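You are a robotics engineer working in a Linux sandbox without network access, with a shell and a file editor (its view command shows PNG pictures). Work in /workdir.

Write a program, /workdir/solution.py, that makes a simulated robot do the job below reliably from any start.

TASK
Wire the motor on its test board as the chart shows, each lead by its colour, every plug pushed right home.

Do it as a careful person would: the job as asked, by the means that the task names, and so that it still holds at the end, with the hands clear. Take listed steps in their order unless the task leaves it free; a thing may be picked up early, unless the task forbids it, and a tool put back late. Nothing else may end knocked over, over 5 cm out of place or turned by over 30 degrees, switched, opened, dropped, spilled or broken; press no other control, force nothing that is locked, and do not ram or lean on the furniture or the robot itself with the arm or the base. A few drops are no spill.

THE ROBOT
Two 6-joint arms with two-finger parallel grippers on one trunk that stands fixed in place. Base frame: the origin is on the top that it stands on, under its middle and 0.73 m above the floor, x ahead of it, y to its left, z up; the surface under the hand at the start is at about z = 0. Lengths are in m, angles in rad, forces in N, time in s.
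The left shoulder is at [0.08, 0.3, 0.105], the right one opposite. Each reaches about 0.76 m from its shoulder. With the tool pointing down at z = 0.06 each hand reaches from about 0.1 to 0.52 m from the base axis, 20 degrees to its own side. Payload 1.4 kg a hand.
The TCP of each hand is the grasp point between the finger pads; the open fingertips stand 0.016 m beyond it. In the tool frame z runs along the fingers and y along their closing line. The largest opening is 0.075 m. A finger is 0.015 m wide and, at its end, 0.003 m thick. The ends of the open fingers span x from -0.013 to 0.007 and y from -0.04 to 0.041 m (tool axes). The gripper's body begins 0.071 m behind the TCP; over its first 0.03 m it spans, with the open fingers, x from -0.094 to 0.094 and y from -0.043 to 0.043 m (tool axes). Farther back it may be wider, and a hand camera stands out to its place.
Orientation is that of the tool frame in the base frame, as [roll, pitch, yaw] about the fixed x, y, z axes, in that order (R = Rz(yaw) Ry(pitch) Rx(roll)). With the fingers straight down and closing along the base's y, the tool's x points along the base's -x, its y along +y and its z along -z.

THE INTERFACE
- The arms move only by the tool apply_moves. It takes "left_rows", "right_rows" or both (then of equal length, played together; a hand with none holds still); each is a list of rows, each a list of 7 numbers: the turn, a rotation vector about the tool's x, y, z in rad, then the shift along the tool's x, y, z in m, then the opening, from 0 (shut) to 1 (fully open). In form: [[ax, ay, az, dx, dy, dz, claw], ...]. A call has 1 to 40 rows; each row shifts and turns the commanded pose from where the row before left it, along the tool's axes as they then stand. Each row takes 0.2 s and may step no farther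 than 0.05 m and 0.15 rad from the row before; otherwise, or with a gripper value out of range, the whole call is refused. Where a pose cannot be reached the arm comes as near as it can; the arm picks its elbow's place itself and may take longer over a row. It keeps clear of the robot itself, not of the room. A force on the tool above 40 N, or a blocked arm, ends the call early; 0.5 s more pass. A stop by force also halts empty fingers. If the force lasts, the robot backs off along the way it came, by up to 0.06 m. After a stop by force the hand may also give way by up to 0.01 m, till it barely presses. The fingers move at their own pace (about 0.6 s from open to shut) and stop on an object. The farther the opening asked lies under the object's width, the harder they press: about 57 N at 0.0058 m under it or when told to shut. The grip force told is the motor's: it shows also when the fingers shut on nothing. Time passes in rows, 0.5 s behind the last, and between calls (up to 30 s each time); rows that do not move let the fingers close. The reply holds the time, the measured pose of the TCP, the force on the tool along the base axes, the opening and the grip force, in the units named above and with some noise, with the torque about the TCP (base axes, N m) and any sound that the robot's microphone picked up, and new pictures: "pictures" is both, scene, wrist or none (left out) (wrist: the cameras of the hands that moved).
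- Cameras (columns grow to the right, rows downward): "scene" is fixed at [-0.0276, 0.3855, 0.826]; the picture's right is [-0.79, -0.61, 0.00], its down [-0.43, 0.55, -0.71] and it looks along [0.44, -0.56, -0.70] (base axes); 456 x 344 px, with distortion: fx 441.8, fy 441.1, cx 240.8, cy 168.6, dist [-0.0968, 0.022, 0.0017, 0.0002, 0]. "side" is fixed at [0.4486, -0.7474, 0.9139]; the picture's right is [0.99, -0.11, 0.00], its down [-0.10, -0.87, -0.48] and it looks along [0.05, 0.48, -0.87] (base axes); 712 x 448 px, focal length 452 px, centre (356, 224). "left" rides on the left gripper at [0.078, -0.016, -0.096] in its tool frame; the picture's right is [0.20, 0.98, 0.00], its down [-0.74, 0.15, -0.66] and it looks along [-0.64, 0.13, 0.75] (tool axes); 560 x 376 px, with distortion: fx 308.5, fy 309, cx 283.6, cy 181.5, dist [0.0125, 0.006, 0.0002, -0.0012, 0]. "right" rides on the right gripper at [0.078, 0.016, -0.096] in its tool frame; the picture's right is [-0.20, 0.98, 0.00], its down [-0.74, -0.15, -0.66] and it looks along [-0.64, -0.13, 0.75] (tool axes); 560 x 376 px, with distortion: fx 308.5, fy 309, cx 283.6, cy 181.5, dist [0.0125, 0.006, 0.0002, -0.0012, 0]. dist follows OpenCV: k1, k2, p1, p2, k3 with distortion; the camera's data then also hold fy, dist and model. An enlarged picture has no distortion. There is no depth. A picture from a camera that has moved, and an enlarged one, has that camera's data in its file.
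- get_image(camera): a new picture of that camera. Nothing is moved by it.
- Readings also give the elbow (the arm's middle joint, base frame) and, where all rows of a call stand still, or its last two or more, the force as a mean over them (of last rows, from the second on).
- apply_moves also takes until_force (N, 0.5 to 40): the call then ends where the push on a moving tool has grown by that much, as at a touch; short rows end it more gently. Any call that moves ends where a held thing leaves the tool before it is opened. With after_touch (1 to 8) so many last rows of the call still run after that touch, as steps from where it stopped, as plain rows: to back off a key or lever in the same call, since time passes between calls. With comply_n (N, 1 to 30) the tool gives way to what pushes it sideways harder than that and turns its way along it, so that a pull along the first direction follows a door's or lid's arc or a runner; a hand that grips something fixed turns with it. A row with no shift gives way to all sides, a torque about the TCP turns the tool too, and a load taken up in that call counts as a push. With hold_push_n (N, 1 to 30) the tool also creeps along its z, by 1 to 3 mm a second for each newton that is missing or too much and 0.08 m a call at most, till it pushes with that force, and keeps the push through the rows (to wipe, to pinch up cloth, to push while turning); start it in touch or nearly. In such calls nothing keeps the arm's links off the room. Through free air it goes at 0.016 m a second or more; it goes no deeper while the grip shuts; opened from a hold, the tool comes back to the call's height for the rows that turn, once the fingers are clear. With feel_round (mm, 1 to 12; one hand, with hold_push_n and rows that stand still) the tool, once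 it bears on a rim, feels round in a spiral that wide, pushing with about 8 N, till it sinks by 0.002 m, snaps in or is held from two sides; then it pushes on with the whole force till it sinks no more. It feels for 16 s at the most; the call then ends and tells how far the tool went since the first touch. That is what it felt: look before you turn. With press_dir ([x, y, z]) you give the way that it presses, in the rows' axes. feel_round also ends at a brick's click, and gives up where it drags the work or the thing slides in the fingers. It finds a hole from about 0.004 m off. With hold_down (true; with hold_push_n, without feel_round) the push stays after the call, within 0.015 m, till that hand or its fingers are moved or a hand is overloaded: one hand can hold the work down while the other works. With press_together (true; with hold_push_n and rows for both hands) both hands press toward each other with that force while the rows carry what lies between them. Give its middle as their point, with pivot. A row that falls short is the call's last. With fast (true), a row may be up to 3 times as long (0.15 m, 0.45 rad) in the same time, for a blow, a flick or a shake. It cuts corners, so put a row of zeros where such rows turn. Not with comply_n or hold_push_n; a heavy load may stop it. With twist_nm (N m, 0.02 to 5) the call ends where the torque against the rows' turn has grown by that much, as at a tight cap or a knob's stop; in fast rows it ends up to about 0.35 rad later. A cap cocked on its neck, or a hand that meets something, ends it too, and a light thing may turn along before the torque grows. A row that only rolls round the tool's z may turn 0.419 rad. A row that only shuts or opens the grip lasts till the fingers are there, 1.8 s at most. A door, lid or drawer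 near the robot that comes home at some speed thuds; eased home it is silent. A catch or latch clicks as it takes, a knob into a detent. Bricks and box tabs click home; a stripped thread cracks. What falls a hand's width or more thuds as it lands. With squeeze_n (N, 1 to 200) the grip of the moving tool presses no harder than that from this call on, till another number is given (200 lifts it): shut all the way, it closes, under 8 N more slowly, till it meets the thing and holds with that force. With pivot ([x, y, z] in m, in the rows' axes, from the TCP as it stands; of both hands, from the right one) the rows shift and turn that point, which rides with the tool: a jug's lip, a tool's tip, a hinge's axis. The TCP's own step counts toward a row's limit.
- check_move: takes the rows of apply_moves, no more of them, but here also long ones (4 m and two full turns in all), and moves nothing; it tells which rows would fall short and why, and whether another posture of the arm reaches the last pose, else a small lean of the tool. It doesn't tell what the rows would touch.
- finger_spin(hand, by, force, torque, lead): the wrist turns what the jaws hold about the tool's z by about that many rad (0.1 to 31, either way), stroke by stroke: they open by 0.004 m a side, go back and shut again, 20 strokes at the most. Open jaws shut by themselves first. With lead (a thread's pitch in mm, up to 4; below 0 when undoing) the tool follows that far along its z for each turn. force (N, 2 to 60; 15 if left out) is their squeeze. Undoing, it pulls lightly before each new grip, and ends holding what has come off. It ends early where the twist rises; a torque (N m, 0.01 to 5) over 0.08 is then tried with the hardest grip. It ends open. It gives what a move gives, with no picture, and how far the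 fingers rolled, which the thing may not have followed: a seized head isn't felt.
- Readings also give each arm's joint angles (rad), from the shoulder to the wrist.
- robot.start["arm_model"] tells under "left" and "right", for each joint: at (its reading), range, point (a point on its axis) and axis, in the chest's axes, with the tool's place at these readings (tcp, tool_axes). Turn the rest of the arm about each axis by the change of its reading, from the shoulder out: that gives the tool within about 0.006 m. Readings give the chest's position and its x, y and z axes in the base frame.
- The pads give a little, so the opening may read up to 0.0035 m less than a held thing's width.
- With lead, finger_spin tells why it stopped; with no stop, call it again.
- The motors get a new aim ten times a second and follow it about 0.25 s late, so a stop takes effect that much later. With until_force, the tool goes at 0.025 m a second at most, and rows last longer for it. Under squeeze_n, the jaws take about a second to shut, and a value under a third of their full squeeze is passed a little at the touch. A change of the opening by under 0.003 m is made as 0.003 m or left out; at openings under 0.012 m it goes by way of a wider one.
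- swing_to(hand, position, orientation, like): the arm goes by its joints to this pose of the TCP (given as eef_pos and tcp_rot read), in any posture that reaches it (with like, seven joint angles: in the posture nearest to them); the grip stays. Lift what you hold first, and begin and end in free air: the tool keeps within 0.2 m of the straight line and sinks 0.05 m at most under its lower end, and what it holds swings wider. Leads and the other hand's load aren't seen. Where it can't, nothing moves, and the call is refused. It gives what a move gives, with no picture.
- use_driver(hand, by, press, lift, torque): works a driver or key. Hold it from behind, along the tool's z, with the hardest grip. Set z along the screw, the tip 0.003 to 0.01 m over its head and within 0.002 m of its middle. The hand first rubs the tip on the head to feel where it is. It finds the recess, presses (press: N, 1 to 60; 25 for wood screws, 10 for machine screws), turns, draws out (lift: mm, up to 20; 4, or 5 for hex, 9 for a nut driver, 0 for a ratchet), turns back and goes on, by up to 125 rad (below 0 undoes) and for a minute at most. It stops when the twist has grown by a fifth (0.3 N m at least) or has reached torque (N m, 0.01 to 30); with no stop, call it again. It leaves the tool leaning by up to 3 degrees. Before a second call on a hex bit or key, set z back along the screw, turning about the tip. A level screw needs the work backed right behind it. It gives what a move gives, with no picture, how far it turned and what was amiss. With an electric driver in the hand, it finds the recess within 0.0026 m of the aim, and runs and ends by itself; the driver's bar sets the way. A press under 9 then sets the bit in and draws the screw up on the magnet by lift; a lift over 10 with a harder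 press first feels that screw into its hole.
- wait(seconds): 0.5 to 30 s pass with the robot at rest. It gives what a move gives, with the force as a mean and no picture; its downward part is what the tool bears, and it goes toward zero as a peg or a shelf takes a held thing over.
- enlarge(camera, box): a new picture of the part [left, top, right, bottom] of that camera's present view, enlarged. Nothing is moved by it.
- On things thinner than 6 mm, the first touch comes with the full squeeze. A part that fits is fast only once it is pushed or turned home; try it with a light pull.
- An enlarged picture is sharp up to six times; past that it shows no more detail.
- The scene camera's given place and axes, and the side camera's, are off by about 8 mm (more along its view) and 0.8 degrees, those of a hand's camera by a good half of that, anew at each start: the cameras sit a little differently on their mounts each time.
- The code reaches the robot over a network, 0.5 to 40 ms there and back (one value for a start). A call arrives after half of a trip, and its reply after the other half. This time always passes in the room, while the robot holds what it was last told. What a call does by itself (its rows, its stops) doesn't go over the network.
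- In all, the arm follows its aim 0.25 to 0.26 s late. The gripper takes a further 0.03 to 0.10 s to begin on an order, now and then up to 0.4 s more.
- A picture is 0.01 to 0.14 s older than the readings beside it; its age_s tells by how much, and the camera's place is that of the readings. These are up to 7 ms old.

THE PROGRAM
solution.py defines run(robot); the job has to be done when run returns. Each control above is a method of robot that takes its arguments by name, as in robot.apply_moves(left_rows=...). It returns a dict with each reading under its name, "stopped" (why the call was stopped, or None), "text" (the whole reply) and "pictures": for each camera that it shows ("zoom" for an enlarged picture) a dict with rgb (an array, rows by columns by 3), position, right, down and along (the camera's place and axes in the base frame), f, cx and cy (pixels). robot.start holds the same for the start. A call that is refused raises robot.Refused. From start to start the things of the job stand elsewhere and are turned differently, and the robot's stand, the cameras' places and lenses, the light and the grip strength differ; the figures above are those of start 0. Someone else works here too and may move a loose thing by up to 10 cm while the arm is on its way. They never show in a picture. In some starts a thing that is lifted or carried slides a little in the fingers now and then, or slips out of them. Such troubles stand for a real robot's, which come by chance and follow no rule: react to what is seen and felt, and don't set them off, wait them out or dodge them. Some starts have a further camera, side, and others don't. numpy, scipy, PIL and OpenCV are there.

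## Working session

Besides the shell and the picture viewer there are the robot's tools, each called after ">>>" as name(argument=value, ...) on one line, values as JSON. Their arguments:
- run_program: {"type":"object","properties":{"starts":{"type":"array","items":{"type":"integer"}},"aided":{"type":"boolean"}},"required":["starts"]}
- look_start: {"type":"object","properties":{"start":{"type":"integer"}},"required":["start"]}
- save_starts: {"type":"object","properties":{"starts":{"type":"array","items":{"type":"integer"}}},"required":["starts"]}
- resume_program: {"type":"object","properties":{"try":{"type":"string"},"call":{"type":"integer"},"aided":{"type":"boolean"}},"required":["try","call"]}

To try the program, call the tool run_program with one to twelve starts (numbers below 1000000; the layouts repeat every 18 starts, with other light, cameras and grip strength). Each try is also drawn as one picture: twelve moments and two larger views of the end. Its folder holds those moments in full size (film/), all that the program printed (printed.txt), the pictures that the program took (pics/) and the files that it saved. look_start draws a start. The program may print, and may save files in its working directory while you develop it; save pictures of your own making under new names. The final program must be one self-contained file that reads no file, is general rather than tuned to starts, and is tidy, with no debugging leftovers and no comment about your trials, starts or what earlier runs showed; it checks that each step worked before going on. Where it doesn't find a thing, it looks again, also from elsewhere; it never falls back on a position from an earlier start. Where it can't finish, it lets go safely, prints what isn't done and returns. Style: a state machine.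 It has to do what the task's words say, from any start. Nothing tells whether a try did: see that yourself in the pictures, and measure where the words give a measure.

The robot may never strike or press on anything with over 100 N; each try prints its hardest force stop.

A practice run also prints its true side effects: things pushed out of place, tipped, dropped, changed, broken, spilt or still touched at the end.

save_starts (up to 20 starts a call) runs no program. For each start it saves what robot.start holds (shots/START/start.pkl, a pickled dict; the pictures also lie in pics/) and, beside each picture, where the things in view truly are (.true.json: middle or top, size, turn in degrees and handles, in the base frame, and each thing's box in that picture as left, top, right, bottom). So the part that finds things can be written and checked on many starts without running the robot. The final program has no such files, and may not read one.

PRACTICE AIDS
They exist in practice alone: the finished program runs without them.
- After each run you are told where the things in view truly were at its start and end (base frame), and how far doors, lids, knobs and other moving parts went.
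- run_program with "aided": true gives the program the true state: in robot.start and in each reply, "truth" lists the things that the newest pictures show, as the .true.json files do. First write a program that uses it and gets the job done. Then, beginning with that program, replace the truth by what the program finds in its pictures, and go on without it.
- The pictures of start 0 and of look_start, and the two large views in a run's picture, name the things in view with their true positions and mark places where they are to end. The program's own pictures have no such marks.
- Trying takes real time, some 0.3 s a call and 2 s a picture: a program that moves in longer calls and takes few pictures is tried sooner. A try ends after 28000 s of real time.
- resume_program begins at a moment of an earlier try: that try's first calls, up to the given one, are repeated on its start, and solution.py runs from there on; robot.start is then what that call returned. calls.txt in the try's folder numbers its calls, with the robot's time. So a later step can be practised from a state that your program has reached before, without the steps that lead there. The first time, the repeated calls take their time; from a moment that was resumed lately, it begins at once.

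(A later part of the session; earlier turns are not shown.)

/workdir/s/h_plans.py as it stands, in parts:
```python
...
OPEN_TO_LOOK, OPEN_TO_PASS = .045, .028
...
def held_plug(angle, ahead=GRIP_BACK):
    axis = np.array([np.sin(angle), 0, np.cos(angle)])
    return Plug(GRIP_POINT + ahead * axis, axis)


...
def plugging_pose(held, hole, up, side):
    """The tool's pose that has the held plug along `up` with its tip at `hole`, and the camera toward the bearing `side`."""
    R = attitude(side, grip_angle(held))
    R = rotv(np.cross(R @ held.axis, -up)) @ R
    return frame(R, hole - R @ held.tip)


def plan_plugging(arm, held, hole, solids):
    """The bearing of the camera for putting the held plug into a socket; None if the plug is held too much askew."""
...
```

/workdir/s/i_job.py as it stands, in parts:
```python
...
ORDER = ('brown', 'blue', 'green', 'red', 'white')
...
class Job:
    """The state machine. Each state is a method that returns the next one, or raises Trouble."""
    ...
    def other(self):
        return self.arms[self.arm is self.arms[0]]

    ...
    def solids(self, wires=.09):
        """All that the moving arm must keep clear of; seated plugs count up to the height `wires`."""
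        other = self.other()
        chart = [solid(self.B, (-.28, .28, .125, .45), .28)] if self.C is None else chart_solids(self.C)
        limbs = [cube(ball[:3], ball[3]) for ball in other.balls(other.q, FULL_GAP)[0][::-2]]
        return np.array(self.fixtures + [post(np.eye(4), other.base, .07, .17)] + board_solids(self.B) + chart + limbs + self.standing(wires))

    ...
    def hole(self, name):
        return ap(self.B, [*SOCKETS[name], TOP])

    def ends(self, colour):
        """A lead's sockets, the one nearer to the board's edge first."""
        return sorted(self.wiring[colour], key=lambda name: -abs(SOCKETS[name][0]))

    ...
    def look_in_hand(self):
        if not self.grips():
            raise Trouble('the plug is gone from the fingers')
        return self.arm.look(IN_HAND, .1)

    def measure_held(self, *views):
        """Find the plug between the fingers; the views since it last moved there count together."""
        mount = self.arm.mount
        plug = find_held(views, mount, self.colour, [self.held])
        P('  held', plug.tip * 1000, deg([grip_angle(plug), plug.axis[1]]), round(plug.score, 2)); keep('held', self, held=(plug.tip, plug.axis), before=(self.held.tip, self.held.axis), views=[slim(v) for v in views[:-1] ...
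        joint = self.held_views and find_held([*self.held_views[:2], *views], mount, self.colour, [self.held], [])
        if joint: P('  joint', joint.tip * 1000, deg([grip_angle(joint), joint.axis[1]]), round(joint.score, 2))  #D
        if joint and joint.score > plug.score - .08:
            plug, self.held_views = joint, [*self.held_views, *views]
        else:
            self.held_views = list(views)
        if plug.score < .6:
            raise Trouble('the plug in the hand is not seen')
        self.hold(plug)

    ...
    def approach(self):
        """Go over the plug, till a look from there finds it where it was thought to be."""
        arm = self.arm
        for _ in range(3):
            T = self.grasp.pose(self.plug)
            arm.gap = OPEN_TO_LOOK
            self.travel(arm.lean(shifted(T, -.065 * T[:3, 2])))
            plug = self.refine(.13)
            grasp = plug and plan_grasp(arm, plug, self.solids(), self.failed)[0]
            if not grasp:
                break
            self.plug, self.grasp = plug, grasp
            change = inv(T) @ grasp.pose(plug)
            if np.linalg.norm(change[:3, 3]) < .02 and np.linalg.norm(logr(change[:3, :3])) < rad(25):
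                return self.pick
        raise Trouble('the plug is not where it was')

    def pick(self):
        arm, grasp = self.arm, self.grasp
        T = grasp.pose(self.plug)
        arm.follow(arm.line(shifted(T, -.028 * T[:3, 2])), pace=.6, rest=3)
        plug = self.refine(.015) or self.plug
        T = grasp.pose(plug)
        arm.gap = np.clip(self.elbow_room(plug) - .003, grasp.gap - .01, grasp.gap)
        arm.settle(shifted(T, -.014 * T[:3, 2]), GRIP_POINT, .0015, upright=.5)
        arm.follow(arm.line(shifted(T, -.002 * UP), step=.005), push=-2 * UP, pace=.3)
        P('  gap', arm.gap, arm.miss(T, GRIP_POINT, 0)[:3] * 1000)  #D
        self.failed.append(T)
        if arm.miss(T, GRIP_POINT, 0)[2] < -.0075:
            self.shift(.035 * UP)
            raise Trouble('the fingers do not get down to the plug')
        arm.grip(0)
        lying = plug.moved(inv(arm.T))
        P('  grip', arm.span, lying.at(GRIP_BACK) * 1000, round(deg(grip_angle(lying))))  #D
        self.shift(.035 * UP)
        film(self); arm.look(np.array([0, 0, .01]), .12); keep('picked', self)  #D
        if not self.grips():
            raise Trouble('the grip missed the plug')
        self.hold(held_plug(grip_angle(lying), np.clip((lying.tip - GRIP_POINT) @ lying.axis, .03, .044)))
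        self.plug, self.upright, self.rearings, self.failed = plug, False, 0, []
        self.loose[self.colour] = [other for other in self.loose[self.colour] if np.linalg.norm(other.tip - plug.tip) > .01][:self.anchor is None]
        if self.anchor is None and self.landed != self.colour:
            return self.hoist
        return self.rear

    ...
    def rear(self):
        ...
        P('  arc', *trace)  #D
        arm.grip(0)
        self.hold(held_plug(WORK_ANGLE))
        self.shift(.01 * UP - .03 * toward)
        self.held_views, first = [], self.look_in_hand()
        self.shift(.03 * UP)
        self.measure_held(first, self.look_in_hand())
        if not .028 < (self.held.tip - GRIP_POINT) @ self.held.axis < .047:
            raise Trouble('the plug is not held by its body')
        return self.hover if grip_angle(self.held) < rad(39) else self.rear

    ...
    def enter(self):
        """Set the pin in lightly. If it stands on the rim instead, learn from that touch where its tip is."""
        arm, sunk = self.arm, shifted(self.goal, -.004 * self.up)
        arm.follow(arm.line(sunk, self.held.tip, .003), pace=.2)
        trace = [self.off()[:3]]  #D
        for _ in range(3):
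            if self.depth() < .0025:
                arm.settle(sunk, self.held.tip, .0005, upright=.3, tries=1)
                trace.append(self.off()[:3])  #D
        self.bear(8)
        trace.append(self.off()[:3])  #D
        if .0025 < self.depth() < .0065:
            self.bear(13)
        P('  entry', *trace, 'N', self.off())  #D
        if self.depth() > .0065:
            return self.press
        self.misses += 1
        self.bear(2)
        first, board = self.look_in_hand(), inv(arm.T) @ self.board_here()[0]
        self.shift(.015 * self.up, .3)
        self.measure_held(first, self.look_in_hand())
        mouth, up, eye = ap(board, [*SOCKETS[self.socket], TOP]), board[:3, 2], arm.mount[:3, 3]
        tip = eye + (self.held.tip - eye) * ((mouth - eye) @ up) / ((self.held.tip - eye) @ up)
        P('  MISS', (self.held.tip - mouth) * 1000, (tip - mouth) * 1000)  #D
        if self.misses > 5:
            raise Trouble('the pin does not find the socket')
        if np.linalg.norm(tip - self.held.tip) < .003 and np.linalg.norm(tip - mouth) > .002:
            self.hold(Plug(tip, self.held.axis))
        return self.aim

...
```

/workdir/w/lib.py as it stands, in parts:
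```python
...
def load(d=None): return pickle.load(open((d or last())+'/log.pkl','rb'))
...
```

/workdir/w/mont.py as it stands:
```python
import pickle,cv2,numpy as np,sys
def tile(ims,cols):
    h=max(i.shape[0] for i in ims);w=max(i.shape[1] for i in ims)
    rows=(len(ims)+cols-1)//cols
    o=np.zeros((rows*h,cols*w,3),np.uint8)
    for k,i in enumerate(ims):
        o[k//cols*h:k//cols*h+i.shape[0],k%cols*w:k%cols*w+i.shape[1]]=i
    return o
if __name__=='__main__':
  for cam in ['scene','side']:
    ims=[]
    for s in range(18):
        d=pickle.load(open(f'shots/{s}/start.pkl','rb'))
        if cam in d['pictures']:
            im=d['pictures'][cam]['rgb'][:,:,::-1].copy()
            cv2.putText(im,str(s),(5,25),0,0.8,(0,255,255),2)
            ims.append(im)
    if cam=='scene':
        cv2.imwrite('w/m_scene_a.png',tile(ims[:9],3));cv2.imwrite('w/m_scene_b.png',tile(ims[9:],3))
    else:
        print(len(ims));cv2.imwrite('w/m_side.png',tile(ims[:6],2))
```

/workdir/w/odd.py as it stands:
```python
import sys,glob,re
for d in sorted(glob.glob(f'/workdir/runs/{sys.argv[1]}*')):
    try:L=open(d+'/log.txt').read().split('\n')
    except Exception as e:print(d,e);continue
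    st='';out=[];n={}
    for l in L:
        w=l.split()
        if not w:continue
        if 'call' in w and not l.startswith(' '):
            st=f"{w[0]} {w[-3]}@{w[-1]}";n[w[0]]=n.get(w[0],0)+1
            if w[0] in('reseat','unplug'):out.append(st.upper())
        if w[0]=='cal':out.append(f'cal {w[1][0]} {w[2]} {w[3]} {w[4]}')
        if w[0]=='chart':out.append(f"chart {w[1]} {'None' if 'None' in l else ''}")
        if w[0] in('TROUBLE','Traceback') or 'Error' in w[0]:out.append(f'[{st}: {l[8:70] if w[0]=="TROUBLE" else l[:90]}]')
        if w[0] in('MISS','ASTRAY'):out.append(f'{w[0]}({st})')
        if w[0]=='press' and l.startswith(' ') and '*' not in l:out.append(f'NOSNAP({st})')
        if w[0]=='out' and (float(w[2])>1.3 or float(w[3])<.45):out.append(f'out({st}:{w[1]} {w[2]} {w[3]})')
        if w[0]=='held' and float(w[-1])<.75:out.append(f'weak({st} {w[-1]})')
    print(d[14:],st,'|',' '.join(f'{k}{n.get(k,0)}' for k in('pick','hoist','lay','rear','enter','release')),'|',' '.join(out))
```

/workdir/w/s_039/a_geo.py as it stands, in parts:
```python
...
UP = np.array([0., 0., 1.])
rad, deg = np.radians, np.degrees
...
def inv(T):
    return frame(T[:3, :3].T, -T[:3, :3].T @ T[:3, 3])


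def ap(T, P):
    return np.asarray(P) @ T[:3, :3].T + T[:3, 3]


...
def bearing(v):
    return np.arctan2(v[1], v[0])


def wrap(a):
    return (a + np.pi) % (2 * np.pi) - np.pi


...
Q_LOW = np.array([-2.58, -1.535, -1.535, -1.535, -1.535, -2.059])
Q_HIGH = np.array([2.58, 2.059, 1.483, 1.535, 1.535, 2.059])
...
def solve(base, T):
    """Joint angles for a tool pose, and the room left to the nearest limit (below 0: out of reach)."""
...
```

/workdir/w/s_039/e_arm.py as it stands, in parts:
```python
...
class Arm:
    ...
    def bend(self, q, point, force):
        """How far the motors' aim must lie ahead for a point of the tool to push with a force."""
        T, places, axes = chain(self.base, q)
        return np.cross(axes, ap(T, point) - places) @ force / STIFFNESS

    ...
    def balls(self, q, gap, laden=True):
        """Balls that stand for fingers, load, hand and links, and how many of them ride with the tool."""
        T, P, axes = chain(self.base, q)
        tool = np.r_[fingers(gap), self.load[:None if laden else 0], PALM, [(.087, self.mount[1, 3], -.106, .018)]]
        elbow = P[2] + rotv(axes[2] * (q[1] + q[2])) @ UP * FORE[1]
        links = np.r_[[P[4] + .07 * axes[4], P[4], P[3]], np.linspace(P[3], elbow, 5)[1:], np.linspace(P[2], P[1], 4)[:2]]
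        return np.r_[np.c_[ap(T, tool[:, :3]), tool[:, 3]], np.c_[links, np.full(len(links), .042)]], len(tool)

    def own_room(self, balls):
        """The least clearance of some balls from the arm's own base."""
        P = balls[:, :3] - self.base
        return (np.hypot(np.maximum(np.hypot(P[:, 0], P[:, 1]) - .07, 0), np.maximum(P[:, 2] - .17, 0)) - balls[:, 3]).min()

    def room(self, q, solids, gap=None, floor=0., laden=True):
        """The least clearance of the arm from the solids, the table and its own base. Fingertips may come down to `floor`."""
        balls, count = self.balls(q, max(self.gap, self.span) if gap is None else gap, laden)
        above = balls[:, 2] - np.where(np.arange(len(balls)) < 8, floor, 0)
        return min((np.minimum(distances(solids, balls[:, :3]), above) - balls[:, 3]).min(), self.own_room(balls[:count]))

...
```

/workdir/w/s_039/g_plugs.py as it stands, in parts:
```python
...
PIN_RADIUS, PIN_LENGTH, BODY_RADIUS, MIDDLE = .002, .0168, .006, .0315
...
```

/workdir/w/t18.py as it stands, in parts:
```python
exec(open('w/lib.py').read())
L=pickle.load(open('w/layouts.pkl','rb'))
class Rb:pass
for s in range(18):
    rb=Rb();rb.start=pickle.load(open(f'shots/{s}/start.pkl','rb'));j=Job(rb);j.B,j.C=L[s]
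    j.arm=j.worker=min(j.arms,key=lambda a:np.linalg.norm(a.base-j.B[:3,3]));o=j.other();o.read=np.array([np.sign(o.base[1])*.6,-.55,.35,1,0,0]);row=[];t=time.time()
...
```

```bash
cd /workdir; ls runs | grep 040; python3 w/odd.py 040 | sed 's/the plug is not where it was/notwhere/g;s/the grip missed the plug/missed/g;s/the fingers do not get down to the plug/blocked/g;s/the plug in the hand is not seen/heldunseen/g;s/the plug is gone from the fingers/gone/g;s/the plug is not held by its body/notbody/g;s/the pin does not find the socket/nofind/g;s/MISS(enter /M(/g' | cut -c1-1700
```

```text
040_start1
040_start10
040_start11
040_start12
040_start13
040_start14
040_start2
040_start3
040_start4
040_start5
040_start7
040_start8
040_start1 finish None@2508 | pick36 hoist6 lay18 rear43 enter9 release8 | cal l 8 0.7 True chart 0.88  [hover PE@631: the plug is held askew] [rear PE@684: a move was stopped: stopped in row 5 (left hand): the held thi] [rear PE@780: a move was stopped: stopped in row 5 (left hand): the held thi] [hover PE@838: the plug is held askew] [hover PE@898: the plug is held askew] M(Z2@1379) [hover PE@1518: the plug is held askew] [hover PE@1591: the plug is held askew] [hover PE@1650: the plug is held askew] [hover PE@1709: the plug is held askew] [rear PE@1742: a move was stopped: stopped in row 4 (left hand): the held thi] [hover PE@1835: the plug is held askew] [rear PE@1866: a move was stopped: stopped in row 2 (left hand): the held thi] ASTRAY(pick PE@1914) [rear PE@1936: a move was stopped: stopped in row 5 (left hand): the held thi] [hover PE@2075: the plug is held askew] [rear PE@2111: a move was stopped: stopped in row 4 (left hand): the held thi] [hover PE@2187: the plug is held askew] [rear PE@2241: a move was stopped: stopped in row 4 (left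 hand): the held thi] [hover PE@2305: the plug is held askew] [rear PE@2335: a move was stopped: stopped in row 4 (left hand): the held thi] [rear PE@2408: a move was stopped: stopped in row 4 (left hand): the held thi] [rear PE@2460: a move was stopped: stopped in row 4 (left hand): the held thi] out(inspect None@2498:Z1 14.2 0.1) out(inspect None@2498:C2 1.4 0.56)
040_start10 press Z2@1450 | pick20 hoist5 lay10 rear20 enter9 release7 | cal l 8 0.93 True chart 0.82  [hover PE@673: the plug is held askew] [hover PE@735: the plug is held askew] [hover PE@794: the plug is held askew] [hover PE@850: the plug is held askew] [hover PE@902: the plug is held askew] [pick PE@922: missed] [rear PE@961: a move was stopped: stopped in row 3 (left hand): the held thi] M(Z2@1412)
040_start11 rear PE@2589 | pick36 hoist7 lay20 rear40 enter10 release9 | cal l 8 0.73 True chart 0.84  [rear U1@234: a move was stopped: stopped in row 3 (left hand): the held thi] [pick U1@277: a move was stopped: stopped in row 6 (left hand): the held thi] weak(rear U1@317 0.57) [rear U1@317: heldunseen] [rear U1@375: a move was stopped: stopped in row 4 (left hand): the held thi] [rear U1@461: a move was stopped: stopped in row 5 (left hand): the held thi] [rear U1@539: a move was stopped: stopped in row 4 (left hand): the held thi] [rear U2@694: notbody] [rear U2@771: a move was stopped: stopped in row 4 (left hand): the held thi] [hover U2@854: a place is out of reach] [hover PE@1061: the plug is held askew] [hover PE@1117: the plug is held askew] [hover PE@1172: the plug is held askew] [hover PE@1228: the plug is held askew] [hover PE@1289: the plug is held askew] [hover PE@1349: the plug is held askew] [hover PE@1405: the plug is held askew] [pick Z1@1534: missed] [seek Z1@1562: no loose red plug is seen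] [seek Z1@1588: no loose red plug is seen] UNPLUG Z1@1607 NOSNAP(press Z1@1804) [seek U1@2127: no loose brown plug is seen] [hover PE@2336: the plug is held askew] [hover PE@2390: the plug is held askew] [hover PE@2476: the plug is held askew] [hover PE@2537: the plug is held askew]
040_start12 seek U2@2593 | pick32 hoist6 lay28 rear58 enter3 release3 | cal l 8 0.99 True chart 0.83  [seek U2@331: a move was stopped: stopped in row 10 (left hand): the force o] [seek U2@335: a move was stopped: stopped in row 6 (left hand): the force on] [pick U2@348: blocked] UNPLUG U2@383 out(unplug U2@383:N -6.1 0.0) [unplug U2@383: missed] weak(rear U2@422 0.23) [rear U2@422: heldunseen] weak(rear U2@482 0.26) [rear U2@482: heldunseen] weak(rear U2@544 0.28) [rear U2@544: heldunseen] weak(rear U2@611 0.42) [rear U2@611: heldunseen] cal r 10 1.98 True weak(rear PE@829 0.49) [rear PE@829: heldunseen] weak(rear PE@892 0.67) weak(hover PE@930 0.5) [hover PE@930: heldunseen] weak(rear PE@971 0.57) [rear PE@971: heldunseen] weak(rear PE@1036 0.43) [rear PE@1036: heldunseen] weak(rear PE@1106 0.47) [rear PE@1106: heldunseen] weak(rear PE@1191 0.49) [rear PE@1191: heldunseen] weak(rear PE@1276 0.55) [rear PE@1276: heldunseen] weak(rear C1@1514 0.74) weak(hover C1@1533 0.7) [aim C1@1539: the sockets are not seen] weak(rear C1@1570 0.61) weak(hover C1@1589 0.63) [aim C1@1595: the sockets are not seen] weak(rear C1@1628 0.56) [rear C1@1628: heldunseen] weak(hover C1@1705 0.72) [aim C1@1711: the sockets are not seen] [aim C1@1872: the sockets are not seen] weak(rear C2@2020 0.72) weak(rear C2@2042 0.67) weak(rear C2@2060 0.67) weak(rear C2@2112 0.58) [rear C2@2112: heldunseen]
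040_start13 finish None@2545 | pick33 hoist8 lay18 rear33 enter16 release15 | cal l 9 0.89 True chart 0.79  [approach L@98: notwhere] [seek U1@226: no loose brown plug is seen] [seek U1@251: no loose brown plug is seen] [seek U1@271: no loose brown plug is seen] UNPLUG U1@291 [seek U1@389: no loose brown plug is seen] [lay Z1@1110: a straight way is out of reach] out(release Z2@1407:Z2 -3.5 0.31) [rear U1@1475: a move was stopped: stopped in row 4 (left hand): the held thi] [seek U1@1492: no loose brown plug is seen] [seek U1@1514: no loose brown plug is seen] UNPLUG U1@1533 [seek U1@1622: no loose brown plug is seen] [pick U1@1669: blocked] [approach U1@1710: notwhere] UNPLUG U1@1715 NOSNAP(press L@1783) [aim L@1817: the sockets are not seen] [rear L@1851: a move was stopped: stopped in row 5 (left hand): the held thi] [lay Z1@1979: a straight way is out of reach] [lay Z1@2067: a straight way is out of reach] [lay Z1@2097: a straight way is out of reach] out(inspect U1@2325:N -2.0 0.0) out(inspect N@2420:U2 5.6 0.0) out(inspect None@2423:U2 8.3 0.0)
040_start14 Traceback recent@last): | pick27 hoist7 lay15 rear30 enter11 release8 | cal l 8 0.79 True chart 0.82  [rear U1@176: a move was stopped: stopped in row 4 (left hand): the held thi] [seek U1@197: no loose brown plug is seen] [rear U1@253: a move was stopped: stopped in row 3 (left hand): the held thi] [seek U1@280: no loose brown plug is seen] [hover U2@572: a place is out of reach] [pick PE@684: missed] cal r 8 0.57 True [rear PE@884: a move was stopped: stopped in row 4 (left hand): the held thi] [hover PE@946: the plug is held askew] [hover PE@1004: the plug is held askew] [approach PE@1016: notwhere] [hover PE@1072: the plug is held askew] [hover PE@1126: the plug is held askew] [approach Z1@1321: notwhere] [approach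 Z1@1333: notwhere] weak(enter Z2@1656 0.74) M(Z2@1656) NOSNAP(press Z2@1690) M(Z2@1729) [hover PE@1890: the plug is held askew] [hover PE@1948: the plug is held askew] [hover PE@2029: the plug is held askew] [hover PE@2111: the plug is held askew] [hover PE@2165: the plug is held askew] [hover PE@2234: the plug is held askew] ASTRAY(hover PE@2290) ASTRAY(hover PE@2290) [aim PE@2307: the sockets are not seen] [Traceback recent@last):: Traceback (most recent call last):]
040_start2 press Z1@2334 | pick30 hoist7 lay17 rear29 enter10 release8 | cal l 8 0.62 True chart 0.9  [pick L@76: blocked] [pick L@130: missed] [plan U1@348: the brown plug is out of reach] [approach PE@661: notwhere] [pick PE@689: missed] [approach PE@713: notwhere] [approach PE@721: notwhere] [hover PE@821: the plug is held askew] [hover PE@877: the plug is held askew] [hover PE@935: the plug is held askew] [hover PE@994: the plug is held askew] M(C1@1097) ASTRAY(pick Z1@1184) [approach Z1@1209: a place is out of reach] [approach Z1@1217: a place is out of reach] [approach Z1@1225: a place is out of reach] UNPLUG Z1@1226 [hover C1@1286: gone] [seek Z1@1379: no loose red plug is seen] [rear Z2@1627: a move was stopped: stopped in row 4 (left hand): the held thi] [hover PE@1808: the plug is held askew] [hover PE@1868: the plug is held askew] [hover PE@1929: the plug is held askew] [hover PE@1993: the plug is held askew] [hover PE@2066: the plug is held askew] [rear PE@2098: a move was stopped: stopped in row 1 (left hand): the held thi] [hover PE@2182: the plug is held askew] [hover PE@2238: the plug is held askew] weak(rear Z1@2276 0.7) weak(hover Z1@2321 0.63) NOSNAP(press Z1@2334) weak(press Z1@2334 0.59) [press Z1@2334: heldunseen]
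040_start3 finish None@1037 | pick10 hoist5 lay0 rear11 enter10 release10 | cal r 9 0.66 True chart 0.84  out(inspect Z2@1014:L 0.2 0.38)
040_start4 press Z1@1355 | pick16 hoist5 lay6 rear18 enter9 release8 | cal l 8 0.76 True chart 0.79  [rear U1@264: a move was stopped: stopped in row 5 (left hand): the held thi] [rear U1@337: a move was stopped: stopped in row 5 (left hand): the held thi] [seek U1@352: no loose brown plug is seen] UNPLUG U1@371 [approach U1@490: notwhere] [hover PE@935: the plug is held askew] ASTRAY(hover PE@991) ASTRAY(release PE@1031) out(release PE@1031:PE 5.1 0.0)
040_start5 Traceback recent@last): | pick6 hoist4 lay1 rear7 enter6 release5 | cal r 8 0.66 True chart 0.84  M(U1@203) [rear U2@416: a move was stopped: stopped in row 4 (right hand): the held th] [seek U2@431: no loose blue plug is seen] [seek U2@447: no clear way] UNPLUG U2@460 [aim PE@716: the sockets are not seen] [approach PE@733: what is to be looked at is out of sight] [Traceback recent@last):: Traceback (most recent call last):]
040_start7 finish None@1380 | pick17 hoist5 lay7 rear17 enter12 release10 | cal r 8 0.83 True chart 0.85  weak(enter Z2@1293 0.71) M(Z2@1293) M(Z2@1316)
040_start8 pick Z2@1346 | pick16 hoist6 lay4 rear13 enter11 release9 | cal l 8 0.96 True chart 0.78  NOSNAP(press U2@456) [pick PE@564: blocked] cal r 8 0.74 True [pick PE@646: a move was stopped: stopped in row 8 (right hand): the held th] M(C2@1225)
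```

```bash
cd /workdir; grep -A14 '^Traceback' runs/040_start14/log.txt runs/040_start5/log.txt -h | grep -v '^    ' | cut -c1-150; cat > w/t19.py <<'E'
exec(open('w/lib.py').read())
L=pickle.load(open('w/layouts.pkl','rb'))
class Rb:pass
for s in range(18):print(s,(ap(inv(L[s][0]),[.06,.3 if s not in(0,3,5,6,7) else -.3,0])[:2]*1000).round(),end='; ')
print()
for s in map(int,sys.argv[1:]):
    rb=Rb();rb.start=pickle.load(open(f'shots/{s}/start.pkl','rb'));j=Job(rb);j.B,j.C=L[s]
    arm=j.arm=j.worker=min(j.arms,key=lambda a:np.linalg.norm(a.base-j.B[:3,3]));o=j.other();o.read=np.array([np.sign(o.base[1])*.6,-.55,.35,1,0,0])
    j.seated=dict.fromkeys(['L','U1','N','U2'],'red');j.socket='PE';hole=j.hole('PE');S=j.solids();print(s,'r',np.linalg.norm((hole-arm.base)[:2]).round(3))
    for a in (-25,5,15,25,32,38):
        held=held_plug(rad(a));row=''
        for turn in range(-120,121,20):
            side=bearing(arm.base-hole)+rad(turn);qs=[solve(arm.base,plugging_pose(held,hole+h*UP,UP,side))[0] for h in(.02,-PIN_LENGTH)]
            m=np.min([np.minimum(q-Q_LOW,Q_HIGH-q) for q in qs],0);q=qs[1];bend=arm.bend(q,held.tip,-28*UP);balls,count=arm.balls(q+bend,0)
            row+=f' {turn:4}:'+(f'j{m.argmin()}{m.min():5.2f}   ' if m.min()<.07 else f'{arm.room(q,S,OPEN_TO_PASS,laden=False)*1000:4.0f}/{arm.own_room(balls[:count])*1000:<5.0f}')
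        print(f'{a:3}',row.replace('   ',' '))
E
python3 w/t19.py 1 11 17
```

```text
Traceback (most recent call last):
  File "solution.py", line 1799, in run
  File "solution.py", line 1750, in run
  File "solution.py", line 1481, in lay
  File "solution.py", line 1162, in travel
  File "solution.py", line 528, in follow
--
Traceback (most recent call last):
  File "solution.py", line 1799, in run
  File "solution.py", line 1750, in run
  File "solution.py", line 1361, in seek
  File "solution.py", line 1205, in face
  File "solution.py", line 1162, in travel
0 [ -97. -310.]; 1 [-143. -215.]; 2 [-155. -215.]; 3 [ -91. -313.]; 4 [-103. -242.]; 5 [ -75. -310.]; 6 [ 120. -226.]; 7 [ -81. -312.]; 8 [-218. -211.]; 9 [-192. -250.]; 10 [-154. -196.]; 11 [-145. -192.]; 12 [-169. -287.]; 13 [-164. -232.]; 14 [-110. -219.]; 15 [-188. -236.]; 16 [-173. -245.]; 17 [-155. -171.]; 
1 r 0.139
-25  -120: 6/-4  -100: 1/25   -80:j3 0.06   -60:j3 0.03   -40:j3-0.00   -20:j3-0.02   0:j3-0.03  20:j3-0.02  40:j3-0.00  60:j3 0.03  80:j3 0.06   100:  11/25   120: 6/-4 
  5  -120:j3 0.05  -100:  12/10   -80:  10/12   -60:  13/12   -40:  -9/-18  -20:  -9/-18  0:  -9/-18   20:  -9/-18   40:  15/4   60:  14/17  80:  15/12   100:  11/10   120:j3 0.05 
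 15  -120:j5-0.09  -100:j3 0.04   -80:  10/7  -60:  14/0  -40: -15/-18  -20: -18/-18  0: -18/-18   20: -18/-18   40: 6/-7  60:  14/0   80:  14/7  100:j3 0.04   120:j5-0.09 
 25  -120:j5-0.29  -100:j3-0.03   -80:j3 0.06   -60:  11/-9   -40: -11/-20  -20: -18/-20  0: -18/-18   20: -18/-20   40: 5/-20   60:  11/-9  80:j3 0.06   100:j3-0.03   120:j5-0.29 
 32  -120:j5-0.41  -100:j5-0.13   -80:j3 0.00   -60: 8/-10  -40:  -9/-20  -20: -18/-22  0: -18/-27   20: -18/-22   40:  -2/-20   60: 8/-10   80:j3 0.00   100:j5-0.13   120:j5-0.41 
 38  -120:j5-0.51  -100:j5-0.26   -80:j3-0.05   -60: 6/-8   -40:  -8/-20  -20: -18/-35  0: -18/-35   20: -18/-35   40:  -8/-20   60: 6/-8  80:j3-0.05   100:j5-0.26   120:j5-0.51 
11 r 0.117
-25  -120:j3 0.01  -100:j3 0.03   -80:j3 0.02   -60:j3 0.01   -40:j3-0.01   -20:j3-0.02   0:j3-0.03  20:j3-0.02  40:j3-0.01  60:j3 0.01  80:j3 0.02   100:j3 0.03   120:j3 0.01 
  5  -120:j3-0.01  -100:j3 0.04   -80: 2/-9   -60: 5/-4   -40:  -9/-18  -20:  -9/-18  0:  -9/-18   20:  -9/-18   40: 3/-13   60: 5/-4  80: 2/-9   100:j3 0.04   120:j3-0.01 
 15  -120:j5-0.09  -100:j3-0.01   -80:j3 0.06   -60:  -4/-20  -40: -18/-20  -20: -18/-18  0: -18/-18   20: -18/-18   40:  -9/-20   60:  -4/-20   80:j3 0.06   100:j3-0.01   120:j5-0.09 
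 25  -120:j5-0.32  -100:j3-0.09   -80:j3-0.00   -60: -10/-20  -40: -16/-20  -20: -18/-23  0: -18/-26   20: -18/-23   40: -16/-20   60: -10/-20   80:j3-0.00   100:j3-0.09   120:j5-0.32 
 32  -120:j5-0.45  -100:j5-0.19   -80:j3-0.07   -60:j3 0.03   -40: -20/-26  -20: -20/-35  0: -18/-35   20: -20/-35   40: -20/-26   60:j3 0.03  80:j3-0.07   100:j5-0.19   120:j5-0.45 
 38  -120:j5-0.55  -100:j5-0.33   -80:j3-0.13   -60:j3-0.04   -40: -20/-32  -20: -20/-35  0: -20/-35   20: -20/-35   40: -20/-32   60:j3-0.04  80:j3-0.13   100:j5-0.33   120:j5-0.55 
17 r 0.101
-25  -120:j3-0.05  -100:j3-0.01   -80:j3-0.00   -60:j3-0.01   -40:j3-0.02   -20:j3-0.03   0:j3-0.03  20:j3-0.03  40:j3-0.02  60:j3-0.01  80:j3-0.00   100:j3-0.01   120:j3-0.05 
  5  -120:j3-0.05  -100:j3 0.00   -80:j3 0.05   -60: -10/-19  -40:  -9/-18  -20:  -9/-18  0:  -9/-18   20:  -9/-18   40:  -4/-14   60: -10/-19   80:j3 0.05   100:j3 0.00   120:j3-0.05 
 15  -120:j3-0.11  -100:j3-0.05   -80:j3 0.02   -60: -20/-20  -40: -19/-20  -20: -18/-20  0: -18/-20   20: -18/-20   40: -19/-20   60: -20/-20   80:j3 0.02   100:j3-0.05   120:j3-0.11 
 25  -120:j5-0.35  -100:j3-0.13   -80:j3-0.06   -60:j3 0.03   -40: -20/-24  -20: -20/-28  0: -19/-30   20: -20/-28   40: -20/-24   60:j3 0.03  80:j3-0.06   100:j3-0.13   120:j5-0.35 
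 32  -120:j5-0.49  -100:j5-0.25   -80:j3-0.13   -60:j3-0.05   -40:j3 0.05   -20: -20/-34  0: -20/-35   20: -20/-34   40:j3 0.05  60:j3-0.05  80:j3-0.13   100:j5-0.25   120:j5-0.49 
 38  -120:j5-0.58  -100:j5-0.39   -80:j3-0.20   -60:j3-0.14   -40:j3-0.05   -20: -20/-35  0: -20/-35   20: -20/-35   40:j3-0.05  60:j3-0.14  80:j3-0.20   100:j5-0.39   120:j5-0.58 
```

```bash
cd /workdir; cat > w/t20.py <<'E'
exec(open('w/lib.py').read())
L=pickle.load(open('w/layouts.pkl','rb'))
class Rb:pass
W=dict(brown=['L','U1'],blue=['N','U2'],green=['PE','E'],red=['C1','Z1'],white=['C2','Z2'])
for s in range(18):
    rb=Rb();rb.start=pickle.load(open(f'shots/{s}/start.pkl','rb'));j=Job(rb);j.B,j.C=L[s];j.wiring=W
    j.worker=min(j.arms,key=lambda a:np.linalg.norm(a.base-j.B[:3,3]));row=''
    for a in j.arms:a.read=np.array([np.sign(a.base[1])*.6,-.55,.35,1,0,0])
    for c in ORDER:
        for name in j.ends(c):
            j.socket=name;j.arm=j.worker;S=j.solids()
            ok=''.join('+-'[plan_plugging(j.arm,held_plug(rad(a)),j.hole(name),S) is None] for a in(22,28,33,39))
            if ok!='++++':
                j.arm=j.other();S=j.solids();bs=[plan_plugging(j.arm,held_plug(rad(a)),j.hole(name),S) for a in(15,22,28,33,39)]
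                row+=f' {name}({np.linalg.norm((j.hole(name)-j.worker.base)[:2]):.3f}/{np.linalg.norm((j.hole(name)-j.arm.base)[:2]):.3f}) {ok} ['+' '.join('--' if b is None else '%.0f'%deg(wrap(b-bearing(j.arm.base-j.hole(name)))) for b in bs)+']'
            j.seated[name]=c
    print(s,row)
E
python3 w/t20.py; python3 w/f.py 040_start5 film 5 0.7 9 15
```

```text
0 
1  PE(0.139/0.589) ++-- [-- -- -- -- 0]
2  PE(0.142/0.585) ++-- [-- -- -- -- 0]
3 
4 
5 
6  C2(0.146/0.618) +++- [-- -- -- -- --]
7 
8 
9 
10  PE(0.124/0.582) ---- [-- -- -- -- 0]
11  PE(0.117/0.587) ---- [-- -- -- -- 0]
12 
13 
14  PE(0.138/0.601) +--- [-- -- -- -- --]
15 
16 
17  N(0.143/0.586) ++-- [-- -- -- -- 0] U2(0.148/0.504) +++- [-- 0 0 0 0] PE(0.101/0.572) ---- [-- -- -- -- --]
/workdir/runs/040_start5 25
```

View /workdir/w/a.png

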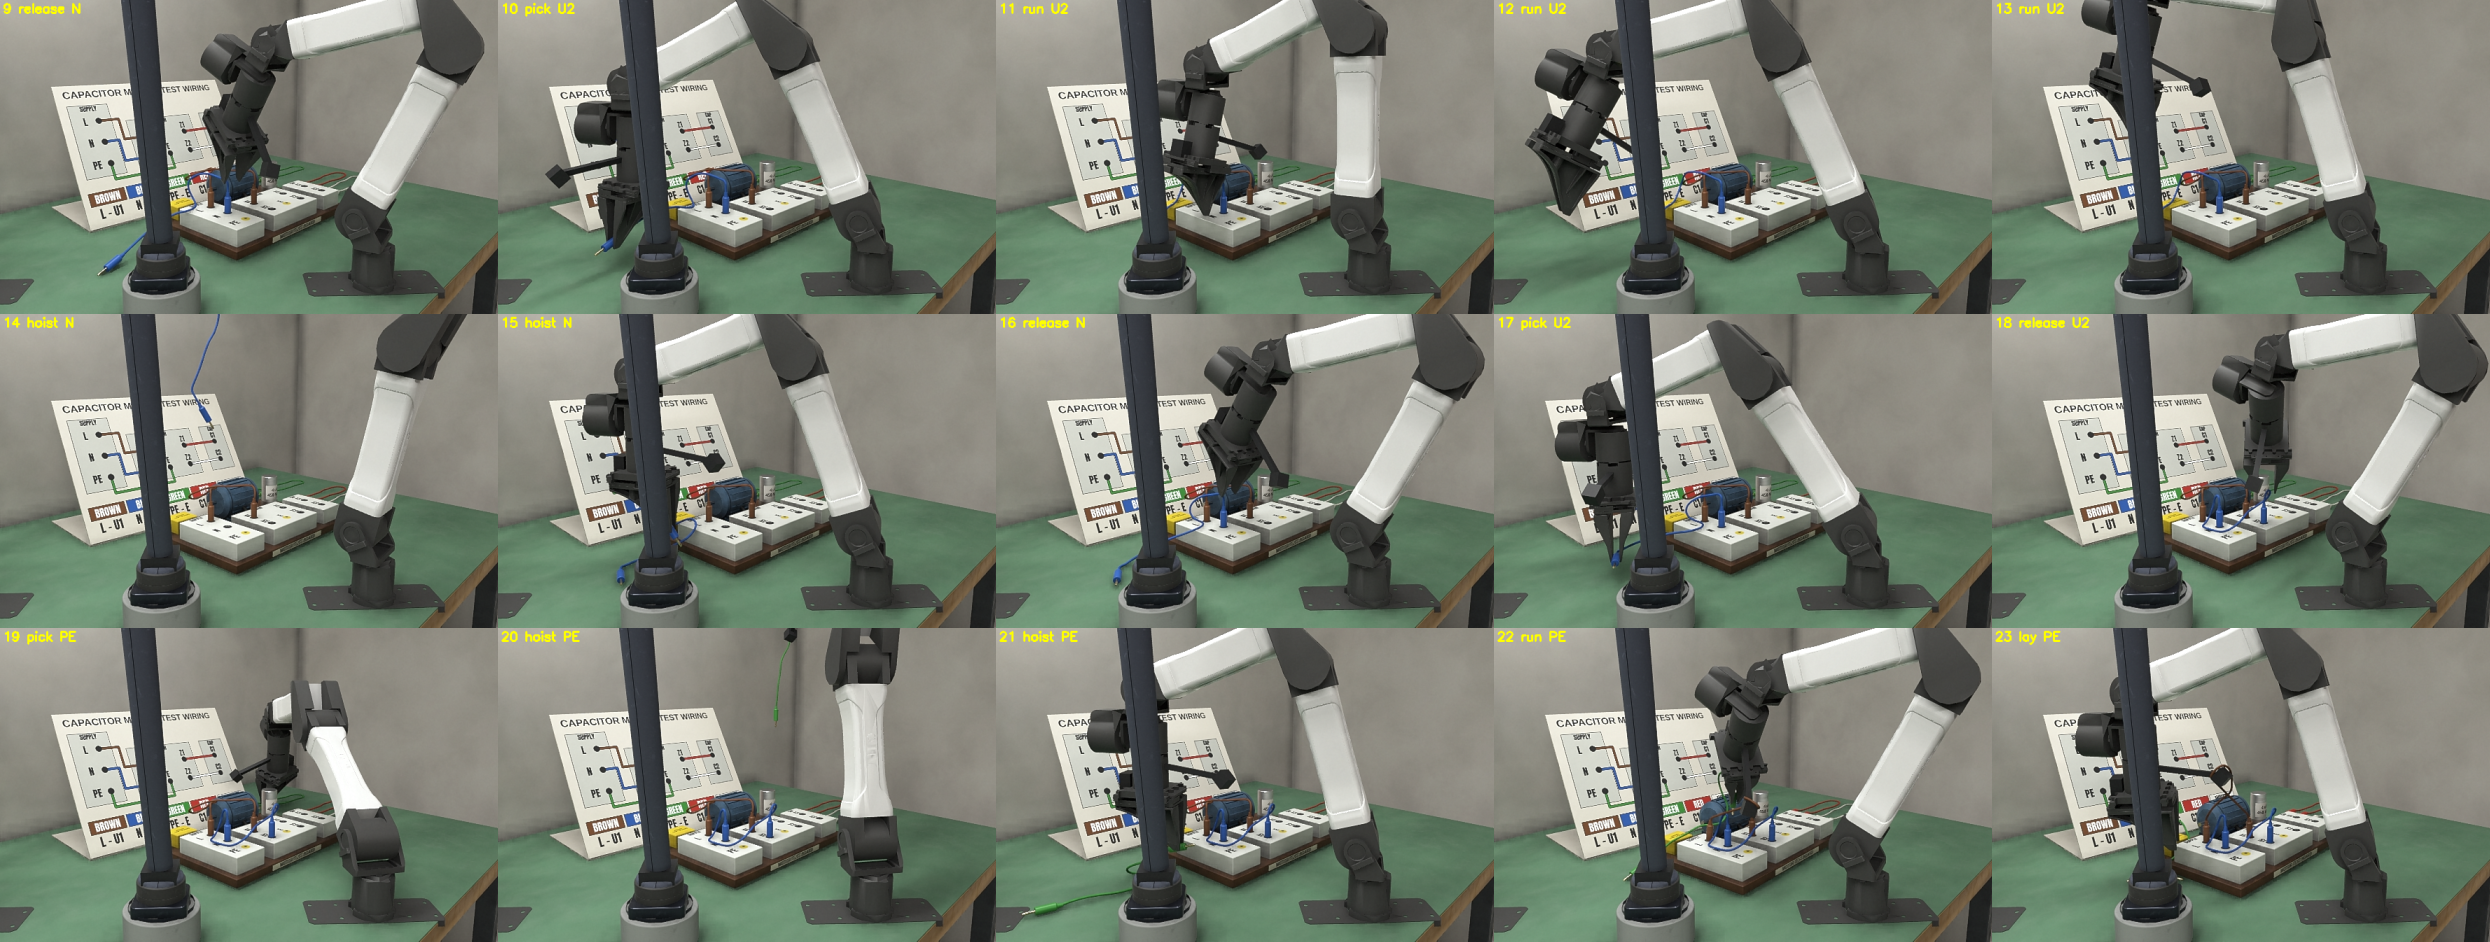

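```bash
cd /workdir; wc -l s/*; cat w/mk.sh; cat w/dev.py; cat w/ed.py
```

```text
  109 s/a_geo.py
   75 s/b_view.py
  144 s/c_board.py
   55 s/d_room.py
  258 s/e_arm.py
  102 s/f_calib.py
  216 s/g_plugs.py
  149 s/h_plans.py
  649 s/i_job.py
 1757 total
#!/bin/bash
cd /workdir; cat s/*.py w/dev.py "$@" > solution.py


# ======================= DEV ONLY
import pickle,time,traceback,re
STOP=7;LIMIT=2500;CALLS=[];AIMS=[]
np.set_printoptions(precision=3,suppress=True,linewidth=190)
LOG=open('log.txt','w');REC=[];LAST=[None];TROUBLES=[];FILM=[0]
def P(*a): print(*a,file=LOG,flush=True)
def save(): pickle.dump(REC,open('log.pkl','wb'));pickle.dump((CALLS,AIMS),open('calls.pkl','wb'))
_send=Arm.send
def _send2(self,*a,**k):
    r=_send(self,*a,**k);self.aim is None or AIMS.append((self.robot.calls,self.aim.copy(),self.read.copy(),self.spring.copy(),self.lag.copy()));return r
Arm.send=_send2
def slim(v):
    d=dict(v.__dict__);d['mask']=np.isnan(v.rgb[...,0]);d['whole']=v.whole.astype('u1');del d['rgb'];return d
_look=Arm.look
def _look2(self,*a,**k):
    LAST[0]=_look(self,*a,**k);return LAST[0]
Arm.look=_look2
def keep(tag,job,**k):
    a=job.arm;REC.append(dict(tag=tag,v=slim(LAST[0]),mount=a.mount,T=a.T,span=a.span,B=job.B,C=job.C,colour=getattr(job,'colour',None),socket=getattr(job,'socket',None),seated=dict(job.seated),hand=a.hand,**k))
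def film(job,half=.48):
    r=job.robot;cam='side' if 'side' in r.start['pictures'] and job.worker.hand=='right' else 'scene'
    v=View(r.start['pictures'][cam]);pt=ap(job.B,[0,0,.05]);u,w=v.pixels(pt);h=min(v.f[0]*half/np.linalg.norm(pt-v.T[:3,3]),v.size[0]/2);H=h*2/3
    u=np.clip(u,h,v.size[0]-h);w=np.clip(w,H,v.size[1]-H)
    im=np.asarray(r.enlarge(camera=cam,box=[int(u-h),int(w-H),int(u+h),int(w+H)])['pictures']['zoom']['rgb']).astype('u1')
    import sys
    REC.append(dict(tag='film',im=im,text=f"{FILM[0]} {sys._getframe(1).f_code.co_name} {getattr(job,'socket','')}"));FILM[0]+=1
class Counted:
    def __init__(s,r): s.r=r;s.calls=0;s.start=r.start;s.Refused=r.Refused
    def __getattr__(s,n):
        f=getattr(s.r,n)
        def g(**k):
            s.calls+=1;r=f(**k)
            if n not in('get_image','enlarge','check_move'):
                odd=[l for l in r['text'].split('\n') if l.split(':')[0] not in r]
                CALLS.append((s.calls,n,{a:(len(b) if 'rows' in a else b) for a,b in k.items()},odd,{a:b for a,b in r.items() if a not in('text','pictures')}))
            return r
        return g
_run=run
def run(robot):
    try:_run(Counted(robot))
    except Exception:P(traceback.format_exc())
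    finally:P('cpu',time.process_time());save()
def sub(f,a,b,n=1):
    f='/workdir/'+f;s=open(f).read();assert s.count(a)>=1,(f,a);open(f,'w').write(s.replace(a,b) if n==0 else s.replace(a,b,n))
def between(f,a,b,new):
    f='/workdir/'+f;s=open(f).read();i=s.index(a);j=s.index(b,i+1) if b else len(s);open(f,'w').write(s[:i]+new+s[j:])
```

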